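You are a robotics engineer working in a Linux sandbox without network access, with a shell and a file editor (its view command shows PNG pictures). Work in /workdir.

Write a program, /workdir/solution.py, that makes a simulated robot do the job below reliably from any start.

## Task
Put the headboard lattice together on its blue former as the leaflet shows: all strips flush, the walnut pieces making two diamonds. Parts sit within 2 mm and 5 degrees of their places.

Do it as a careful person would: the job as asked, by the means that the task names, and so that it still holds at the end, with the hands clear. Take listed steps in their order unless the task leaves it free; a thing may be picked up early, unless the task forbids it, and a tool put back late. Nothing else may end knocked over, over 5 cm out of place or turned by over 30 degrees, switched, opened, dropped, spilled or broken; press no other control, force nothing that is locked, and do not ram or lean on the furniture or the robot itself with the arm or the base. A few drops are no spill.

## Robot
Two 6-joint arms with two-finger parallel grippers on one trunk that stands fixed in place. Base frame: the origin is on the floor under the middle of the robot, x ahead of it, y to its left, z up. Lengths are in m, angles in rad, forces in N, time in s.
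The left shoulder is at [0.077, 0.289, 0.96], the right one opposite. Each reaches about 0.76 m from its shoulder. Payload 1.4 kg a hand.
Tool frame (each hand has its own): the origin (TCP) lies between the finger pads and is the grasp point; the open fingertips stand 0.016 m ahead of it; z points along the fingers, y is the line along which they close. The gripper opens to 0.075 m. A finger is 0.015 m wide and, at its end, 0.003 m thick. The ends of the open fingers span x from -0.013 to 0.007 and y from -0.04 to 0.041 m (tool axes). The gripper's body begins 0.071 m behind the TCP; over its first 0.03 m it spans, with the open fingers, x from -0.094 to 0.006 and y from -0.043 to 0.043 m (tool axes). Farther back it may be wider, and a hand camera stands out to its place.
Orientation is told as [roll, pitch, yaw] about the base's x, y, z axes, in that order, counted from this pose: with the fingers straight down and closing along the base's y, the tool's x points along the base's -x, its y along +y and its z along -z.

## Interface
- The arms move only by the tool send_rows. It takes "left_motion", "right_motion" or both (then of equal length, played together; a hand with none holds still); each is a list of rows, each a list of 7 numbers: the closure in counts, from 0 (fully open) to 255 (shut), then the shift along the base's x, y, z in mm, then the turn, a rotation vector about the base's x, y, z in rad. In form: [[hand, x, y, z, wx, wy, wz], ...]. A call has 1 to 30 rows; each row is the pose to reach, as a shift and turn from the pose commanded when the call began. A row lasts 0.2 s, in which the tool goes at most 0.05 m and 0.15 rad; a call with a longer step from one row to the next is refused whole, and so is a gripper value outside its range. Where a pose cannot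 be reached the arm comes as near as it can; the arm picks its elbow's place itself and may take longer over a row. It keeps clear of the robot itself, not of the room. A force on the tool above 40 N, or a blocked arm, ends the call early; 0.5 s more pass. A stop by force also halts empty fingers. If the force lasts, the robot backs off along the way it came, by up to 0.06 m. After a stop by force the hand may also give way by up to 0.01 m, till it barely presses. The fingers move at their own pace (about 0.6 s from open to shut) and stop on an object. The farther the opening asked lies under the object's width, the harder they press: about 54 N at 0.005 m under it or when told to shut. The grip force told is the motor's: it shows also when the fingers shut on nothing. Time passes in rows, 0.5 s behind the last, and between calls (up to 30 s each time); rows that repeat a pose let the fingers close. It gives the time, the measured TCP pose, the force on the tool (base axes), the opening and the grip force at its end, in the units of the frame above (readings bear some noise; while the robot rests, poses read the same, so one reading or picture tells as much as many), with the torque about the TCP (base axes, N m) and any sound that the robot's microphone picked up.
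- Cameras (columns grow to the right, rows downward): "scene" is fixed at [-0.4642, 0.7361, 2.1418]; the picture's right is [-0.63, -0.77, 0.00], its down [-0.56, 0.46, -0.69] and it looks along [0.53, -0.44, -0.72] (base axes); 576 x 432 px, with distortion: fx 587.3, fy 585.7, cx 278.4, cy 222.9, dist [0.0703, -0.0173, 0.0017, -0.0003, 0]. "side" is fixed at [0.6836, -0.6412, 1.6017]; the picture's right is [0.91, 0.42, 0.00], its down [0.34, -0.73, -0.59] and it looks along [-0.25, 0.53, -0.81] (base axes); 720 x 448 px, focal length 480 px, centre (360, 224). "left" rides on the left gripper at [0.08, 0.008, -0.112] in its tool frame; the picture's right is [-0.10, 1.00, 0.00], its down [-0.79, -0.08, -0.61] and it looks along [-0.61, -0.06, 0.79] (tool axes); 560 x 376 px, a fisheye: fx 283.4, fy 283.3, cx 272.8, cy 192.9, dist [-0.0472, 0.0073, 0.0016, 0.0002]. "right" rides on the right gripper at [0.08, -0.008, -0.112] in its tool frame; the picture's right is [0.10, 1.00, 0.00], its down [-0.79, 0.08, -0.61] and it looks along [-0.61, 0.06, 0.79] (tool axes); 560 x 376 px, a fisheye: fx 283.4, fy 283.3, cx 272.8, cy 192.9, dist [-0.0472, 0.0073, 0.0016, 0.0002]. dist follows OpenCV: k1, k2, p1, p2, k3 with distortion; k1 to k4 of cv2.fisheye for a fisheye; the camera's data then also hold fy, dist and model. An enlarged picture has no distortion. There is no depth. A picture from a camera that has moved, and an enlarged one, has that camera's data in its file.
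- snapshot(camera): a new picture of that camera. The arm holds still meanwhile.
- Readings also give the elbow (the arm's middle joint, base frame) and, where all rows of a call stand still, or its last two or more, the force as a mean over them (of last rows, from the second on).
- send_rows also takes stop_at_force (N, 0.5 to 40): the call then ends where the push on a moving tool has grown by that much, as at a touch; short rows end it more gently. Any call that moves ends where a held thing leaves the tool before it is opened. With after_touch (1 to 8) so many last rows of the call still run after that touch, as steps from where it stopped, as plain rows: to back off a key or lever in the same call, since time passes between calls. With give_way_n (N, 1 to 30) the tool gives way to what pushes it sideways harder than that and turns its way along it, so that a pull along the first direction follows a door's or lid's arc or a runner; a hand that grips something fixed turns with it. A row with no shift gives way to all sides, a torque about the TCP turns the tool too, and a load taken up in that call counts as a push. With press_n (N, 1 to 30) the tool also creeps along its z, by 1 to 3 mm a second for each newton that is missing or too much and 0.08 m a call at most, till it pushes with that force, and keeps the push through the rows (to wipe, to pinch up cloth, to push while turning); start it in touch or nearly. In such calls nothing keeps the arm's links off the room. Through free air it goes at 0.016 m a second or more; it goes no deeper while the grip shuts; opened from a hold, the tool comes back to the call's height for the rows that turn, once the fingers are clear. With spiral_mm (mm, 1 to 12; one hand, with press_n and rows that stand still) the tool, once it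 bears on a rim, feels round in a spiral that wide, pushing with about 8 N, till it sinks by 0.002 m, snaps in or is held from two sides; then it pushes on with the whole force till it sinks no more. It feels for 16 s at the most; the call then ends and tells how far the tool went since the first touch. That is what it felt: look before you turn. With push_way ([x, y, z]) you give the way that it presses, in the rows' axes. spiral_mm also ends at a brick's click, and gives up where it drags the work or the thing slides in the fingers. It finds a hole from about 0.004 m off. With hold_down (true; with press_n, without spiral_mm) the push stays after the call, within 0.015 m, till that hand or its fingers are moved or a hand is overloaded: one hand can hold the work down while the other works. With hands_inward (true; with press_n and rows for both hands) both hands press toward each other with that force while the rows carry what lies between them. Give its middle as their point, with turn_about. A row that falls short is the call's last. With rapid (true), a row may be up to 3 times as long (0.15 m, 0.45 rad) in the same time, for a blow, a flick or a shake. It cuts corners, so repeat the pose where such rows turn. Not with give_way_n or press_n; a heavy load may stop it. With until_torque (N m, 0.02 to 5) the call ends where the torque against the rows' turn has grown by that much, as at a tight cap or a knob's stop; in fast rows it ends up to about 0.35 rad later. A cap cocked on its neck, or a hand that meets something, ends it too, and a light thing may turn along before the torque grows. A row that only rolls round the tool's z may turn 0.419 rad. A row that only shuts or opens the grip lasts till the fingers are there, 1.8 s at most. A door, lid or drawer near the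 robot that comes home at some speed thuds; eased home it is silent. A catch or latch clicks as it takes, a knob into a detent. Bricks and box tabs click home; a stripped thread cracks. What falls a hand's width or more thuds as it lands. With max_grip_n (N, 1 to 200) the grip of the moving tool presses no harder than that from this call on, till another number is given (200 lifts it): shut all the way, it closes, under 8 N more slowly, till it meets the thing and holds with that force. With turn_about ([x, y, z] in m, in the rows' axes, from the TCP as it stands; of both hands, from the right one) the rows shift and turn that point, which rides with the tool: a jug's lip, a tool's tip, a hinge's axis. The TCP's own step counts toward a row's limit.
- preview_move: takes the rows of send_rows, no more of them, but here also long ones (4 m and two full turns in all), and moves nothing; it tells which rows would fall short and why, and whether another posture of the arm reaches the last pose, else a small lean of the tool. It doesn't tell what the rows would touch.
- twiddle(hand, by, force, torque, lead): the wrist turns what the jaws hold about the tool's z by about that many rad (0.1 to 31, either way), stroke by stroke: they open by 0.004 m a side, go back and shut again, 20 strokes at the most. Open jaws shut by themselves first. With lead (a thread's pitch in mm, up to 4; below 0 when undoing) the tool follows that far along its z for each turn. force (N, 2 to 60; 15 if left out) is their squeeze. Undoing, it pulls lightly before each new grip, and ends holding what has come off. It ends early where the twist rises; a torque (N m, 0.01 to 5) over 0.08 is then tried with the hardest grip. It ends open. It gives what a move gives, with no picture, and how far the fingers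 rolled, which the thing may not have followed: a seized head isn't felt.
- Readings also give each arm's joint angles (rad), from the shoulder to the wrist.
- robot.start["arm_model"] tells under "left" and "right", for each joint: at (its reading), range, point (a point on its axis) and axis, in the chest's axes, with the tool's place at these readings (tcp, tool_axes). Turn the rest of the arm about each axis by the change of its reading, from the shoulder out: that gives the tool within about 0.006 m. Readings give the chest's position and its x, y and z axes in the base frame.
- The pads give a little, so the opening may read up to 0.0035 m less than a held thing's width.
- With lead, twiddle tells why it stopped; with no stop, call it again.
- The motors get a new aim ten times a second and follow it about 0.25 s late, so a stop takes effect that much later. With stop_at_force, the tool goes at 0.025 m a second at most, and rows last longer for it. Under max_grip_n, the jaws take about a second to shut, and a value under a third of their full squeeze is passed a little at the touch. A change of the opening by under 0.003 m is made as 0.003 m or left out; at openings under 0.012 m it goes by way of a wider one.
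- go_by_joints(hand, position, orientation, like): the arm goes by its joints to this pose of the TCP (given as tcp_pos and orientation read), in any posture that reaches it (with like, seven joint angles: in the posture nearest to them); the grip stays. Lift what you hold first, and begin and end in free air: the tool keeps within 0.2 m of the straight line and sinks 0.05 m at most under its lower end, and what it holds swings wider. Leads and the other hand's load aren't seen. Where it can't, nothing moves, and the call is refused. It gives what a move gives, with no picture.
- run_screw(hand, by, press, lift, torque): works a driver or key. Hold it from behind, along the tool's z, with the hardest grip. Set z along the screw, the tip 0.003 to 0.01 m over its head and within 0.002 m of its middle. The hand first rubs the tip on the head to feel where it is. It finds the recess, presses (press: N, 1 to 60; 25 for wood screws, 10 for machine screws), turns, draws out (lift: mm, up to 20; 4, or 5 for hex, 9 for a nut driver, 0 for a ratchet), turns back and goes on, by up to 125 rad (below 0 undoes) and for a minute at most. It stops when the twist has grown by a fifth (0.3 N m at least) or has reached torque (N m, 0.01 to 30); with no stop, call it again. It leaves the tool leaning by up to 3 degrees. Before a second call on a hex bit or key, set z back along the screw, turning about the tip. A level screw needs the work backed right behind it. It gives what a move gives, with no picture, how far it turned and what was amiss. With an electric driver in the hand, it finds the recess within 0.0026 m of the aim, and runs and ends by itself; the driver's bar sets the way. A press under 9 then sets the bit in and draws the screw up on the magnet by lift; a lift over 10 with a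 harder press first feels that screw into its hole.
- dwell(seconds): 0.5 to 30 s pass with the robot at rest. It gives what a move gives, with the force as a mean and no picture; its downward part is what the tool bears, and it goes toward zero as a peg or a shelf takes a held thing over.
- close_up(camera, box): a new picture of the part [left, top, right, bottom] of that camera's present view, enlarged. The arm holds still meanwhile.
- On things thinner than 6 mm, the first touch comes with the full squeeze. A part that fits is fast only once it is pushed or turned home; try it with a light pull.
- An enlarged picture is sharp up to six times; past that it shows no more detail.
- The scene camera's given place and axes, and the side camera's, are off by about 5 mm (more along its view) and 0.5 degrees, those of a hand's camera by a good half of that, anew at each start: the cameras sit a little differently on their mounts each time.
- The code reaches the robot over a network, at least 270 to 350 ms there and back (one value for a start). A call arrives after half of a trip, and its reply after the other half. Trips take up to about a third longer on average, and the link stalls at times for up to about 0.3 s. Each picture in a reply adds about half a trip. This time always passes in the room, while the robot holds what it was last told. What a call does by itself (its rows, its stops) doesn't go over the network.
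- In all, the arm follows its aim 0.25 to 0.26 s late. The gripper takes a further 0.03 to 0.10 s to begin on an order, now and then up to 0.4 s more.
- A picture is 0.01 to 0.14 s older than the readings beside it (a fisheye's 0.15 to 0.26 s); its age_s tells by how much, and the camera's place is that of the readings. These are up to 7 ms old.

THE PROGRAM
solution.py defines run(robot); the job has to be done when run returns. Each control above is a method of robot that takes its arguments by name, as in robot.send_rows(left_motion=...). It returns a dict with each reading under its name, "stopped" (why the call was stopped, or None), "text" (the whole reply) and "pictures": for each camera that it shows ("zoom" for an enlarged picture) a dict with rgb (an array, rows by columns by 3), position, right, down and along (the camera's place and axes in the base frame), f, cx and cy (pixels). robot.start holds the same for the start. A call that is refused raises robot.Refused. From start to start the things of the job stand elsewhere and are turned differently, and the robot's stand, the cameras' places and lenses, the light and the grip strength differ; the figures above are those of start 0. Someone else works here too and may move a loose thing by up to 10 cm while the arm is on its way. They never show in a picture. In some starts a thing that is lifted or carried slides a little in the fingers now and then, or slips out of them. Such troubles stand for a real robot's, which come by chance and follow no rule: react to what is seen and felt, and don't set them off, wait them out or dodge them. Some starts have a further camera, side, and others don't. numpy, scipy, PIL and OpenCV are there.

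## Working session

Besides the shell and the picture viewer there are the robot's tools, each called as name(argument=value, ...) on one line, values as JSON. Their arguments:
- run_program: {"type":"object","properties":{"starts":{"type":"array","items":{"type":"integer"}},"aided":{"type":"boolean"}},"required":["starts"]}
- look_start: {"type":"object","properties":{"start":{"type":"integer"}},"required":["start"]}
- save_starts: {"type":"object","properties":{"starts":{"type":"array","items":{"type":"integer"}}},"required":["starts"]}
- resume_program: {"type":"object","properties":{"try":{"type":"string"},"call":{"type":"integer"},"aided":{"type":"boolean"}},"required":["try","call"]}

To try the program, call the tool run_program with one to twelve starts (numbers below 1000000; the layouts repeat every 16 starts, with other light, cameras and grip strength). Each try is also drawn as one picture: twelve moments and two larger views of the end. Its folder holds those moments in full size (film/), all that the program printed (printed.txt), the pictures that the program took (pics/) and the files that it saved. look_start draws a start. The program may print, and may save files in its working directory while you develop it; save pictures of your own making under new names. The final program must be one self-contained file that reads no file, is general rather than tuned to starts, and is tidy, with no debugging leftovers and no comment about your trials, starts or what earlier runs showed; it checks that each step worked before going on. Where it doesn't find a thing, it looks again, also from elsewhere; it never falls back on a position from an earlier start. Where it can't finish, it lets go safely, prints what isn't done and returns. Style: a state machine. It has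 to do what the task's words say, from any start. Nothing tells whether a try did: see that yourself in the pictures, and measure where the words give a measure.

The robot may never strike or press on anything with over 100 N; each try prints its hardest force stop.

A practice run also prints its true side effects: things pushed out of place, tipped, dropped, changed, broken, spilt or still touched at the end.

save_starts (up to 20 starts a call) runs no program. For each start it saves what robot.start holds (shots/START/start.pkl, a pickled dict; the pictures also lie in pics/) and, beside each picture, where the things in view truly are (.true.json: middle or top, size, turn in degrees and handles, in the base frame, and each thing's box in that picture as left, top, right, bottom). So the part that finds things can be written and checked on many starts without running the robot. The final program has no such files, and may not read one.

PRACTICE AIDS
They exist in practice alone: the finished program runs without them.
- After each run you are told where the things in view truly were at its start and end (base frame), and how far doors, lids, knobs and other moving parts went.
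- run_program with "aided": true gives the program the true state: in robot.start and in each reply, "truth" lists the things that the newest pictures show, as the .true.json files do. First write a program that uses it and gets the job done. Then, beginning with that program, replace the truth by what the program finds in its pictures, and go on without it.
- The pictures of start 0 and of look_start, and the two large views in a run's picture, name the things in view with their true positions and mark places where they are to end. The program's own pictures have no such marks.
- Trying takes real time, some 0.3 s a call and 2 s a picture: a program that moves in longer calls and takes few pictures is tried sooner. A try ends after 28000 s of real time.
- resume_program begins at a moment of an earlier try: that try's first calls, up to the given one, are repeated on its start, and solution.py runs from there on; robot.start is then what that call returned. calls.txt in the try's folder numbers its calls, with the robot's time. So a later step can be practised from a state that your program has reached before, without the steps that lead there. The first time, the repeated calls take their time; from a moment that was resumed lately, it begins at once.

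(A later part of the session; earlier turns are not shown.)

```bash
cd /workdir && ls && wc -l src/*.py && cat src/a_geom.py src/b_shapes.py src/c_vision.py
```

```text
build.sh
dev
ed.py
lay.py
lay2.py
mont.py
pics
runs
shots
solution.py
src
src_v1
src_v2
src_v3
src_v4
start0
t1.py
t10.py
t11.py
t12.py
t13.py
t14.py
t15.py
t16.py
t17.py
t18.py
t19.py
t2.py
t20.py
t21.py
t22.py
t23.py
t24.py
t25.py
t26.py
t27.py
t28.py
t29.py
t3.py
t30.py
t31.py
t32.py
t33.py
t4.py
t5.py
t6.py
t7.py
t8.py
t9.py
tones.pkl
v
  107 src/a_geom.py
  136 src/b_shapes.py
  304 src/c_vision.py
  246 src/d_arm.py
   62 src/e_cal.py
  192 src/f_scene.py
  184 src/g_seat.py
  244 src/h_plan.py
  410 src/i_job.py
 1885 total
import collections
import enum
import functools
import itertools
import re
import types

import cv2
import numpy as np
from scipy.optimize import least_squares
from scipy.spatial import ConvexHull
from scipy.spatial.transform import Rotation

MM = 1e-3
DEG = np.pi / 180
X, Y, Z = np.eye(3)


class Trouble(Exception):
    """A step did not work out."""


# ---------------------------------------------------------------- geometry

def rot(vector):
    return cv2.Rodrigues(np.asarray(vector, float))[0]


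def rotvec(matrix):
    return Rotation.from_matrix(matrix).as_rotvec()


def frame(turn=np.eye(3), place=(0, 0, 0)):
    pose = np.eye(4)
    pose[:3, :3], pose[:3, 3] = turn, place
    return pose


def shift(vector):
    return frame(place=vector)


def turn_about(vector, point=(0, 0, 0)):
    turn = rot(vector)
    return frame(turn, point - turn @ point)


def inv(pose):
    return frame(pose[:3, :3].T, -pose[:3, :3].T @ pose[:3, 3])


def apply(pose, points):
    return np.asarray(points) @ pose[:3, :3].T + pose[:3, 3]


def unit(vectors):
    return vectors / (np.linalg.norm(vectors, axis=-1, keepdims=True) + 1e-12)


def angle_about(axis, start, end):
    """The turn about an axis that brings one direction toward another."""
    return np.arctan2(np.linalg.det([axis, start, end]), start @ end - (axis @ start) * (axis @ end))


def nearest_turn(matrix):
    left, _, right = np.linalg.svd(matrix)
    return left @ right


def gap(pose, goal):
    """The shift and the turn (six numbers) that lead from one pose to another."""
    return np.r_[goal[:3, 3] - pose[:3, 3], rotvec(goal[:3, :3] @ pose[:3, :3].T)]


def moved(pose, step):
    """The pose after such a shift and turn."""
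    return frame(rot(step[3:]) @ pose[:3, :3], pose[:3, 3] + step[:3])


def apart(pose, other):
    """How far apart two poses are, with turns counted at a lever of 0.12 m."""
    step = gap(pose, other)
    return max(np.linalg.norm(step[:3]), 0.12 * np.linalg.norm(step[3:]))


def line(start, goal, pace):
    """Poses on the straight way to a goal, at most pace apart."""
    step, count = gap(start, goal), int(np.ceil(apart(start, goal) / pace - 1e-6))
    return [moved(start, step * (i + 1) / count) for i in range(count)]


def level(place, yaw=0.0):
    return frame(rot(Z * yaw), place)


def yaw_of(pose):
    return np.arctan2(pose[1, 0], pose[0, 0])


def hand_pose(place, yaw=0.0, lean=0.0, roll=0.0):
    """Fingers down at a place, then rolled, leant forward and turned to a heading."""
    return frame(rot(Z * yaw) @ rot(-Y * lean) @ rot(X * roll) @ np.diag([-1.0, 1, -1]), place)


END_FOR_END = (np.eye(4), level((0, 0, 0), np.pi))



# ---------------------------------------------------------------- shapes (sizes in mm)

OTHER, BLUE, COMB, PALE, WALNUT, GREEN, HAND = range(7)
PITCH, NOTCH, HEIGHT = 70, 10.5, 20


class Shape:
    """Convex solids for casting rays at, and points along the edges for fitting."""

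    def __init__(self):
        self.faces, self.stuff, self.corners = [], [], np.zeros((0, 3))
        self.points, self.ways = np.zeros((0, 3)), np.zeros((0, 3))

    def solid(self, corners, stuff):
        corners = np.array(corners, float) * MM
        faces = np.unique(ConvexHull(corners).equations.round(7), axis=0)
        self.faces.append(np.resize(faces, (8, 4)))
        self.stuff.append(stuff)
        self.corners = np.vstack([self.corners, corners])

    def box(self, xs, ys, zs, stuff):
        self.solid(list(itertools.product(xs, ys, zs)), stuff)

    def outline(self, polygon, axis, low, high):
        """Adds the edges of a polygon drawn out along an axis; returns its corners."""
        a, b = (np.insert(np.array(polygon, float), axis, end, 1) for end in (low, high))
        for i in range(len(a)):
            for start, end in ((a[i - 1], a[i]), (b[i - 1], b[i]), (a[i], b[i])):
                length = np.linalg.norm(end - start)
                count = max(1, round((length - 2) / (1.3 if length < 7 else 2 if length < 30 else 3.2)))
                along = 1 + (length - 2) * (np.arange(count) + 0.5) / count
                way = (end - start) / length
                self.points = np.vstack([self.points, (start + along[:, None] * way) * MM])
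                self.ways = np.vstack([self.ways, np.tile(way, (count, 1))])
        return np.vstack([a, b])


def teeth(length, notches, width):
    """From where to where the wood stands between evenly spaced notches."""
    middles = (np.arange(notches) - (notches - 1) / 2) * PITCH
    ends = np.r_[-length / 2, np.c_[middles - width / 2, middles + width / 2].ravel(), length / 2]
    return ends.reshape(-1, 2)


def toothed(spans, root, tip, back):
    """The polygon of a comb-like profile."""
    zigzag = [p for a, b in spans for p in ((a, root), (a, tip), (b, tip), (b, root))]
    return [(spans[-1][1], back), (spans[0][0], back)] + zigzag[1:-1]


def strip_shape(length, notches, side):
    shape, spans, top = Shape(), teeth(length, notches, NOTCH), side * HEIGHT / 2
    shape.box((-length / 2, length / 2), (-5, 5), (-top, 0), PALE)
    for span in spans:
        shape.box(span, (-5, 5), (0, top), PALE)
    shape.outline(toothed(spans, 0, top, -top), 1, -5, 5)
    return shape


def diagonal_shape(length=84, width=8):
    shape, a, b = Shape(), length / 2, width / 2
    polygon = [(a, 0), (a - b, b), (b - a, b), (-a, 0), (b - a, -b), (a - b, -b)]
    shape.solid(shape.outline(polygon, 2, -HEIGHT / 2, HEIGHT / 2), WALNUT)
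    return shape


def former_shape():
    """The origin is the middle of the plate's top; the combs lie at both ends of y."""
    shape, spans = Shape(), teeth(187.6, 3, 10.8)
    shape.solid(shape.outline([(-95, -180), (95, -180), (95, 180), (-95, 180)], 2, -24, 0), BLUE)
    for end in (1, -1):
        tip, root, back = end * 150.2, end * 165.5, end * 180
        shape.box((spans[0][0], spans[-1][1]), (root, back), (0, 9), COMB)
        for span in spans:
            shape.box(span, (tip, root), (0, 9), COMB)
        shape.outline(toothed(spans, root, tip, back), 2, 0, 9)
    return shape


@functools.cache
def hand_shape(opening):
    """A little more than the gripper hides; the origin lies between the fingertips."""
    shape, half = Shape(), opening / MM / 2
    sections = [(1.5, -6.5, 4), (-20, -22.5, 8), (-75, -75, 32)]
    for side, part in itertools.product((1, -1), (sections[:2], sections[1:])):
        shape.solid([(x, side * (half + y), z) for z, back, thick in part
                     for x in (7.5, back) for y in (-1.5, thick)], HAND)
    shape.box((-95, 9), (-60, 60), (-130, -74), HAND)
    return shape


class Kind:
    """A sort of part; its attitudes are the (height, roll) in which it can rest."""

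    def __init__(self, name, shape, length, width, bearing):
        self.name, self.shape, self.stuff = name, shape, shape.stuff[0]
        self.length, self.width, self.bearing = length * MM, width * MM, bearing * MM
        self.attitudes = [((width if face % 2 else HEIGHT) * MM, turn_about(-X * face * np.pi / 2))
                          for face in range(2 if self.stuff == WALNUT else 4)]


LONG = Kind("long strip", strip_shape(330, 5, 1), 330, 10, 165)
SHORT = Kind("short strip", strip_shape(190, 3, -1), 190, 10, 70)
DIAGONAL = Kind("walnut piece", diagonal_shape(), 84, 8, 42)
FORMER = former_shape()


def cast(bodies, rays):
    """Distance, material and surface normal where rays from the origin first meet a body."""
    far = 9.0
    distance, stuff, normal = np.full(len(rays), far), np.zeros(len(rays), int), np.zeros_like(rays)
    for shape, pose in bodies:
        near = np.flatnonzero(pierce_box(shape.corners.min(0), shape.corners.max(0), pose, rays))
        if not len(near):
            continue
        faces = np.array(shape.faces)
        normals = faces[..., :3] @ pose[:3, :3].T
        slope = np.tensordot(rays[near], normals, (1, 2)) + 1e-12
        depth = (normals @ pose[:3, 3] - faces[..., 3]) / slope
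        enter, leave = np.where(slope < 0, depth, -far), np.where(slope > 0, depth, far).min(2)
        face, enter = enter.argmax(2), enter.max(2)
        enter = np.where((enter > 0) & (enter < leave), enter, far)
        solid = enter.argmin(1)
        rows = np.flatnonzero(enter.min(1) < distance[near])
        solid, hit = solid[rows], near[rows]
        distance[hit], stuff[hit] = enter[rows, solid], np.array(shape.stuff)[solid]
        normal[hit] = normals[solid, face[rows, solid]]
    return distance, stuff, normal


def pierce_box(low, high, pose, rays):
    origin, ways = inv(pose)[:3, 3], rays @ pose[:3, :3] + 1e-12
    a, b = (low - origin) / ways, (high - origin) / ways
    return np.minimum(a, b).max(1) <= np.maximum(a, b).min(1)


# ---------------------------------------------------------------- vision

# log(red / green) and log(blue / green) of each material
CHROMA = {BLUE: (-0.27, 0.22), COMB: (0.21, -0.21), PALE: (0.02, -0.115),
          WALNUT: (0.22, -0.15), GREEN: (-0.17, -0.05), HAND: (-0.02, 0.02)}
SHEEN = np.array([-0.13, 0.17])            # how far the walnut's chroma can fade where it is dark
BOARD_BRIGHTNESS = 4.85                   # log(green) to which the exposure is evened out
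FISHEYE_FOCAL = 283


class Lens:
    """A hand camera's fisheye, or the plain lens of an enlarged picture."""

    def __init__(self, data):
        self.fisheye = data.get("model") == "fisheye"
        self.focal = np.array([data["f"], data.get("fy", data["f"])])
        self.centre = np.array([data["cx"], data["cy"]]) - 0.5 * self.fisheye
        self.series = np.r_[data["dist"][3::-1], 1] if self.fisheye else None

    def project(self, points):
        if not self.fisheye:
            return points[..., :2] / np.maximum(points[..., 2:], 1e-6) * self.focal + self.centre
        radius = np.hypot(points[..., 0], points[..., 1]) + 1e-12
        angle = np.arctan2(radius, points[..., 2])
        bent = angle * np.polyval(self.series, angle ** 2)
        return points[..., :2] * (bent / radius)[..., None] * self.focal + self.centre


class Picture:
    """A hand camera's picture, with the camera's pose and what the gripper hides."""

    def __init__(self, rgb, lens, pose, hand, cast_of_light):
        self.rgb, self.lens, self.pose, self.hand = rgb, lens, pose, hand
        self.colour = cv2.GaussianBlur(rgb.astype(np.float32), (0, 0), 0.7)
        red, green, blue = np.moveaxis(np.log(self.colour + 8), 2, 0)
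        tone = np.dstack([red - green - cast_of_light[0], blue - green - cast_of_light[1], green])
        glare = np.clip((self.colour[..., :2].min(2, keepdims=True) - 230) / 15, 0, 1)
        tone[..., :2] += glare * (CHROMA[PALE] - tone[..., :2])
        board = tone[np.abs(tone[..., :2] - CHROMA[GREEN]).max(2) < 0.07, 2]
        if len(board) > 0.03 * green.size:
            tone[..., 2] -= np.clip(np.percentile(board, 75) - BOARD_BRIGHTNESS, -0.3, 0.5)
        self.tone = tone.astype(np.float32)
        lit = cv2.blur(self.colour.max(2), (3, 3)) > 3
        self.lit = cv2.erode(lit.astype(np.uint8), np.ones((7, 7)), borderValue=0)

    def local(self, bodies):
        """Bodies in the camera's frame."""
        return [(shape, inv(self.pose) @ pose) for shape, pose in bodies]

    @staticmethod
    def read(image, pixels):
        flat = pixels.reshape(-1, pixels.shape[-2], 2).astype(np.float32)
        values = cv2.remap(image, flat, None, cv2.INTER_LINEAR, borderMode=cv2.BORDER_REPLICATE)
        return values.reshape(pixels.shape[:-1] + image.shape[2:])

    def in_view(self, points):
        return (points[..., 2] > 0.02) & (self.read(self.lit, self.lens.project(points)) > 0)

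    def plan_view(self, points, known=()):
        """The tones at a grid of points, and what the gripper and known bodies show there."""
        points = apply(inv(self.pose), points)
        stuff = cast(self.local([self.hand, *known]), unit(points.reshape(-1, 3)))[1].reshape(points.shape[:-1])
        return self.read(self.tone, self.lens.project(points)), np.where(self.in_view(points), stuff, HAND)


def materials(tone):
    """The chance of each material for pixels of these tones."""
    chroma, score = tone[..., :2], np.full(tone.shape[:-1] + (7,), -4.5, np.float32)
    faded = np.clip((chroma - CHROMA[WALNUT]) @ SHEEN / (SHEEN @ SHEEN), 0, np.clip((4.7 - tone[..., 2]) / 0.8, 0, 1))
    for stuff, centre in {**CHROMA, WALNUT: CHROMA[WALNUT] + faded[..., None] * SHEEN}.items():
        score[..., stuff] = -((chroma - centre) ** 2).sum(-1) / (2 * 0.05 ** 2)
    score[..., COMB] -= 6 * np.maximum(4.4 - tone[..., 2], 0)
    score[..., PALE] -= 6 * np.maximum(3.9 - tone[..., 2], 0)
    score[..., WALNUT] -= 8 * np.maximum(tone[..., 2] - 4.6, 0)
    score[..., HAND] -= 10 * np.maximum(tone[..., 2] - 5.3, 0)
    chance = np.exp(score - score.max(-1, keepdims=True))
    return chance / chance.sum(-1, keepdims=True)


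class Edges:
    """The points of a model's edges that should show in a picture."""

    def __init__(self, picture, bodies, others, every):
        points = np.vstack([apply(pose, shape.points[::every]) for shape, pose in bodies])
        ways = np.vstack([shape.ways[::every] @ pose[:3, :3].T for shape, pose in bodies])
        keep = picture.in_view(points[None])[0]
        points, ways = points[keep], ways[keep]
        distance = np.linalg.norm(points, axis=1)
        across = np.cross(unit(points), ways)
        pixel = distance / picture.lens.focal[0]
        aside = unit(across) * pixel[:, None]
        before, after = (cast(bodies + others, unit(points + side * aside)) for side in (-1, 1))
        nearest = np.minimum(before[0], after[0])
        keep = ((nearest > distance - 0.8 * MM - 3 * pixel) & (nearest < distance + 10 * MM)
                & (np.linalg.norm(across, axis=1) > 0.3) & (before[1] != HAND) & (after[1] != HAND)
                & ((before[1] != after[1]) | ((before[2] * after[2]).sum(1) < 0.9)))
        self.points, self.before, self.after = points[keep], before[1][keep], after[1][keep]
        self.brighter = np.round((after[2] - before[2])[keep] @ picture.pose[2, :3])
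        self.pixels = picture.lens.project(self.points)
        flow = np.stack([picture.lens.project(self.points + 1e-5 * axis) - self.pixels
                         for axis in np.eye(3)], -1) / 1e-5
        self.along = unit(np.einsum("nij,nj->ni", flow, ways[keep]))
        normal = self.along[:, ::-1] * (-1, 1)
        rate = np.einsum("ni,nij->nj", normal, flow)
        side = np.sign((rate * across[keep]).sum(1))[:, None]
        self.normal, self.rate = normal * side, rate * side

    def search(self, picture, radius):
        """How far off (px) the picture has each edge, and how sure that is."""
        close = radius < 6
        step = 0.5 if close else 1.0
        band = round(np.clip(radius / 3, 2, 5) / step)
        reach = int(radius / step) + band
        offsets = np.arange(-reach, reach + 1) * step
        lines = self.pixels[:, None] + offsets[:, None] * self.normal[:, None]
        lines = lines + np.multiply.outer((-1.2, 0, 1.2), self.along[:, None])
        chance = materials(picture.read(picture.tone, lines).mean(0))
        chance[..., WALNUT] += chance[..., COMB]
        colour = picture.read(picture.colour, lines).mean(0)
        rows, inner = np.arange(len(colour)), np.arange(band, len(offsets) - band)
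        first, second = chance[rows, :, self.before], chance[rows, :, self.after]
        first, second = (np.where(self.before[:, None] == OTHER, 1 - second, first),
                         np.where(self.after[:, None] == OTHER, 1 - first, second))

        def means(values):
            total = np.cumsum(np.pad(values, ((0, 0), (1, 0))), 1) / band
            return total[:, inner] - total[:, inner - band], total[:, inner + band + 1] - total[:, inner + 1]

        change = -np.subtract(*means(second - first)) / 2
        lighter = -np.subtract(*means(np.log(colour[..., 1] + 8))) * self.brighter[:, None]
        crease = np.minimum(*means(first)) * np.where(self.brighter[:, None], np.clip(lighter / 0.4, 0, 1), 0.3 * close)
        score = np.where((self.before == self.after)[:, None], crease, 0.1 * close + np.clip(change, 0, 1))
        slope = np.linalg.norm(np.gradient(colour, step, axis=1), axis=2)
        peak = (slope[:, inner] >= slope[:, inner - 1]) & (slope[:, inner] > slope[:, inner + 1])
        contrast = np.minimum(slope[:, inner] / (colour[:, inner].mean(2) + 15) / 0.06, 1)
        score = score * contrast * peak * np.exp(-0.5 * (offsets[inner] / radius) ** 2)
        best, score = inner[score.argmax(1)], score.max(1)
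        a, b, c = (slope[rows, best + k] for k in (-1, 0, 1))
        found = offsets[best] + step * np.clip((a - c) / (2 * (a - 2 * b + c) - 1e-9), -1, 1)
        return found, np.where(score > 0.06, np.minimum(2 * score, 1), 0)


class Fit:
    """Moves a rigid group of (shape, pose in the group) until its edges lie on the picture's.

    doubt tells how far off the guess may be (shift and turn along the group's own axes),
    radius how far to search at first, in pixels of the fisheye.
    """

    def __init__(self, picture, group, guess, doubt, others=(), radius=12):
        others = picture.local([picture.hand, *others])
        start = pose = inv(picture.pose) @ guess
        axes = np.kron(np.eye(2), start[:3, :3])
        prior = axes @ np.diag(np.asarray(doubt, float) ** -2) @ axes.T
        self.pose, self.quality, self.count = guess, 0.0, 0
        widest = radius * picture.lens.focal[0] / FISHEYE_FOCAL
        tolerance = 1 if picture.lens.fisheye else np.clip(0.6 * MM * picture.lens.focal[0] / np.linalg.norm(start[:3, 3]), 1.5, 3)
        for radius in np.geomspace(widest, 1 + tolerance, int(np.log(widest) / 0.45) + 1):
            every = 2 if radius > 6 and group[0][0] is not DIAGONAL.shape else 1
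            edges = Edges(picture, [(shape, pose @ at) for shape, at in group], others, every)
            if len(edges.points) < 8:
                return
            found, sure = edges.search(picture, radius)
            rates = np.c_[edges.rate, np.cross(edges.points - pose[:3, 3], edges.rate)]
            step = np.zeros(6)
            for scale in np.geomspace(radius, max(0.4, radius / 6), 6):
                weight = sure / (1 + ((rates @ step - found) / scale) ** 2) ** 2 / (2 * scale) ** 2
                self.information = rates.T @ (rates * weight[:, None])
                step = np.linalg.solve(self.information + prior,
                                       rates.T @ (weight * found) - prior @ gap(start, pose))
            pose = moved(pose, step)
        clear = (edges.before != edges.after) | (edges.brighter != 0)
        self.seen, self.pose = pose, picture.pose @ pose
        self.spread = axes.T @ np.linalg.inv(self.information + prior) @ axes
        good = (sure * (np.abs(rates @ step - found) < tolerance))[clear]
        self.count, self.quality = good.sum(), good.sum() / max(clear.sum(), 8)
        self.pixels, self.good = edges.pixels[clear], good  # DEV


def grid_around(middle, half, cell):
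    steps = np.arange(-half, half + cell / 2, cell)
    return np.stack(np.meshgrid(steps, steps, [0.0]), -1)[:, :, 0] + middle


def best_matches(evidence, grid, template, yaws, size, count):
    """The level poses at which template(along, across) agrees best with a plan view."""
    cell = grid[0, 1, 0] - grid[0, 0, 0]
    steps = np.arange(-round(size / cell), round(size / cell) + 1) * cell
    xs, ys = np.meshgrid(steps, steps)
    best, heading = np.full(evidence.shape, -np.inf, np.float32), np.zeros(evidence.shape)
    for yaw in yaws:
        kernel = template(np.abs(xs * np.cos(yaw) + ys * np.sin(yaw)), np.abs(ys * np.cos(yaw) - xs * np.sin(yaw)))
        score = cv2.filter2D(evidence.astype(np.float32), -1, kernel.astype(np.float32), borderType=cv2.BORDER_CONSTANT)
        heading[score > best] = yaw
        best = np.maximum(best, score)
    matches = []
    for _ in range(count):
        at = np.unravel_index(best.argmax(), best.shape)
        matches.append((float(best[at]), level(grid[at], heading[at])))
        local = np.abs(apply(inv(matches[-1][1]), grid))
        best[(local[..., 0] < 0.7 * size) & (local[..., 1] < 12 * MM)] = -np.inf
    return matches


def spot_former(picture, height):
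    """A rough pose of the former, or None; its plate is much bluer than the rest, in whatever light."""
    grid = grid_around(np.array([0.5, 0.0, height]), 0.5, 5 * MM)
    tone, stuff = picture.plan_view(grid)
    blueness, visible = tone[..., 1] - tone[..., 0], stuff != HAND
    blueness -= np.median(blueness[visible & (grid[..., 0] > 0.25)])

    def template(x, y):
        inside = (x < 0.095) & (y < 0.15)
        return inside / inside.sum()

    evidence = np.clip((blueness - 0.2) / 0.08, -0.5, 1) * visible
    score, pose = best_matches(evidence, grid, template, np.arange(-90, 90, 4) * DEG, 0.18, 1)[0]
    return pose if score > 0.3 else None


def colour_cast(picture, former):
    """How much the plate's colour in a picture differs from the expected one."""
    points = apply(inv(picture.pose) @ former, grid_around(np.zeros(3), 0.08, 0.008))
    tones, colours = (picture.read(image, picture.lens.project(points)) for image in (picture.tone, picture.colour))
    blueness = np.where(picture.in_view(points), tones[..., 1] - tones[..., 0], -1)
    plate = tones[(blueness > np.percentile(blueness, 80) - 0.15) & (colours.max(-1) < 250)]
    return np.median(plate[:, :2], 0) - CHROMA[BLUE] if len(plate) > 30 else np.zeros(2)


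def spot_parts(picture, kind, middle, half, known):
    """Rough poses of bars of this kind's size and colour within a square."""
    grid = grid_around(middle, half, 2.5 * MM)
    tone, stuff = picture.plan_view(grid, known)
    evidence = materials(tone)[..., kind.stuff] * ~np.isin(stuff, (HAND, COMB, kind.stuff))
    if kind.stuff == PALE:
        evidence *= np.clip((tone[..., 2] - 4.7) / 0.3, 0, 1)

    def template(along, across):
        bar = (along < kind.length / 2) & (across < 4 * MM)
        flanks = (along < kind.length / 2) & (across > 15 * MM) & (across < 22 * MM)
        beyond = (along > kind.length / 2 + 8 * MM) & (along < kind.length / 2 + 25 * MM) & (across < 4 * MM)
        return bar / bar.sum() - 0.7 * flanks / flanks.sum() - 0.5 * beyond / beyond.sum()

    yaws = np.arange(-np.pi / 2, np.pi / 2, 8 * MM / kind.length)
    matches = best_matches(evidence, grid, template, yaws, kind.length / 2 + 25 * MM, 12)
    return [pose for score, pose in matches if score > 0.2]


def fit_loose(picture, kind, guess, known):
    """Fits a part that may stand on the board or the bench, or lean from one to the other."""
    doubt = (0.01, 0.008, 0.008, 0.05, 0.1, 0.1) if kind is DIAGONAL else (0.01, 0.008, 0.008, 0.03, 0.03, 0.05)
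    return Fit(picture, [(kind.shape, np.eye(4))], guess, doubt, known)


def likeliest(fits):
    """The best fit; a part is more likely to stand as it was laid out."""
    return max(fits, key=lambda fit: fit.quality + 0.05 * (fit.pose[2, 2] > 0.7))


def end_marks(picture, kind, pose, known):
    """For each end of a part, how clearly its wood stops there (about 1), or nan where that is hidden."""
    marks, bodies = [], [*known, (kind.shape, pose)]
    for side in (1, -1):
        points = np.array([[(side * (kind.length / 2 + along * MM), y * MM, z * MM) for y in (-2, 2) for z in (-8, 0, 8)]
                           for along in (-14, -10, -6, 5, 8, 11)])
        tone, stuff = picture.plan_view(apply(pose, points), bodies)
        chance = materials(tone)
        wood = chance[..., kind.stuff] + chance[..., COMB]
        inner, outer = wood[:3][stuff[:3] == kind.stuff], wood[3:][~np.isin(stuff[3:], (HAND, COMB, kind.stuff))]
        marks.append(inner.mean() - outer.mean() if min(len(inner), len(outer)) > 2 else np.nan)
    return np.array(marks)


def find_parts(picture, kind, middle, half, known, rises=(0.0,)):
    """The fits of the whole parts of a kind, in whatever attitude, that lie around a point or on these levels above it."""
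    fits, eye, share = [], picture.pose[:3, 3], 0.5 if kind is DIAGONAL else 1
    for spot in spot_parts(picture, kind, middle + Z * (np.mean(rises) + share * HEIGHT * MM), half, known):
        tries = []
        for rise, (height, roll) in itertools.product(rises, kind.attitudes):
            floor = middle[2] + rise
            place = eye + (spot[:3, 3] - eye) * (floor + share * height - eye[2]) / (spot[2, 3] - eye[2])
            guess = level((*place[:2], floor + height / 2), yaw_of(spot)) @ roll
            tries.append(fit_loose(picture, kind, guess, known))
        best = likeliest(tries)
        fresh = all(np.linalg.norm(gap(fit.pose, best.pose)[:3]) > 0.01 for fit in fits)
        if fresh and best.quality > 0.42 and (end_marks(picture, kind, best.pose, known) > 0.9 - 0.8 * best.quality).all():
            fits.append(best)
    return fits


def spot_fingertip(picture, near):
    """The pixel of a dark fingertip that points up the picture before the blue plate, or None."""
    steps = np.arange(-22, 22, 0.25)
    pixels = np.stack(np.meshgrid(steps, steps), -1) + near
    blue = picture.read(picture.colour, pixels)[..., 2]
    dark, light = np.percentile(blue, (2, 60))
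    _, labels = cv2.connectedComponents((blue < dark + 0.4 * (light - dark)).astype(np.uint8))
    rows, columns = np.nonzero(labels == np.bincount(labels[-1][labels[-1] > 0], minlength=2)[1:].argmax() + 1)
    if light < 1.8 * dark or len(rows) < 400 or rows.min() < 8:
        return None
    top = rows < rows.min() + 12
    return pixels[rows[top], columns[top]].mean(0) if np.ptp(columns[top]) < 40 else None
```

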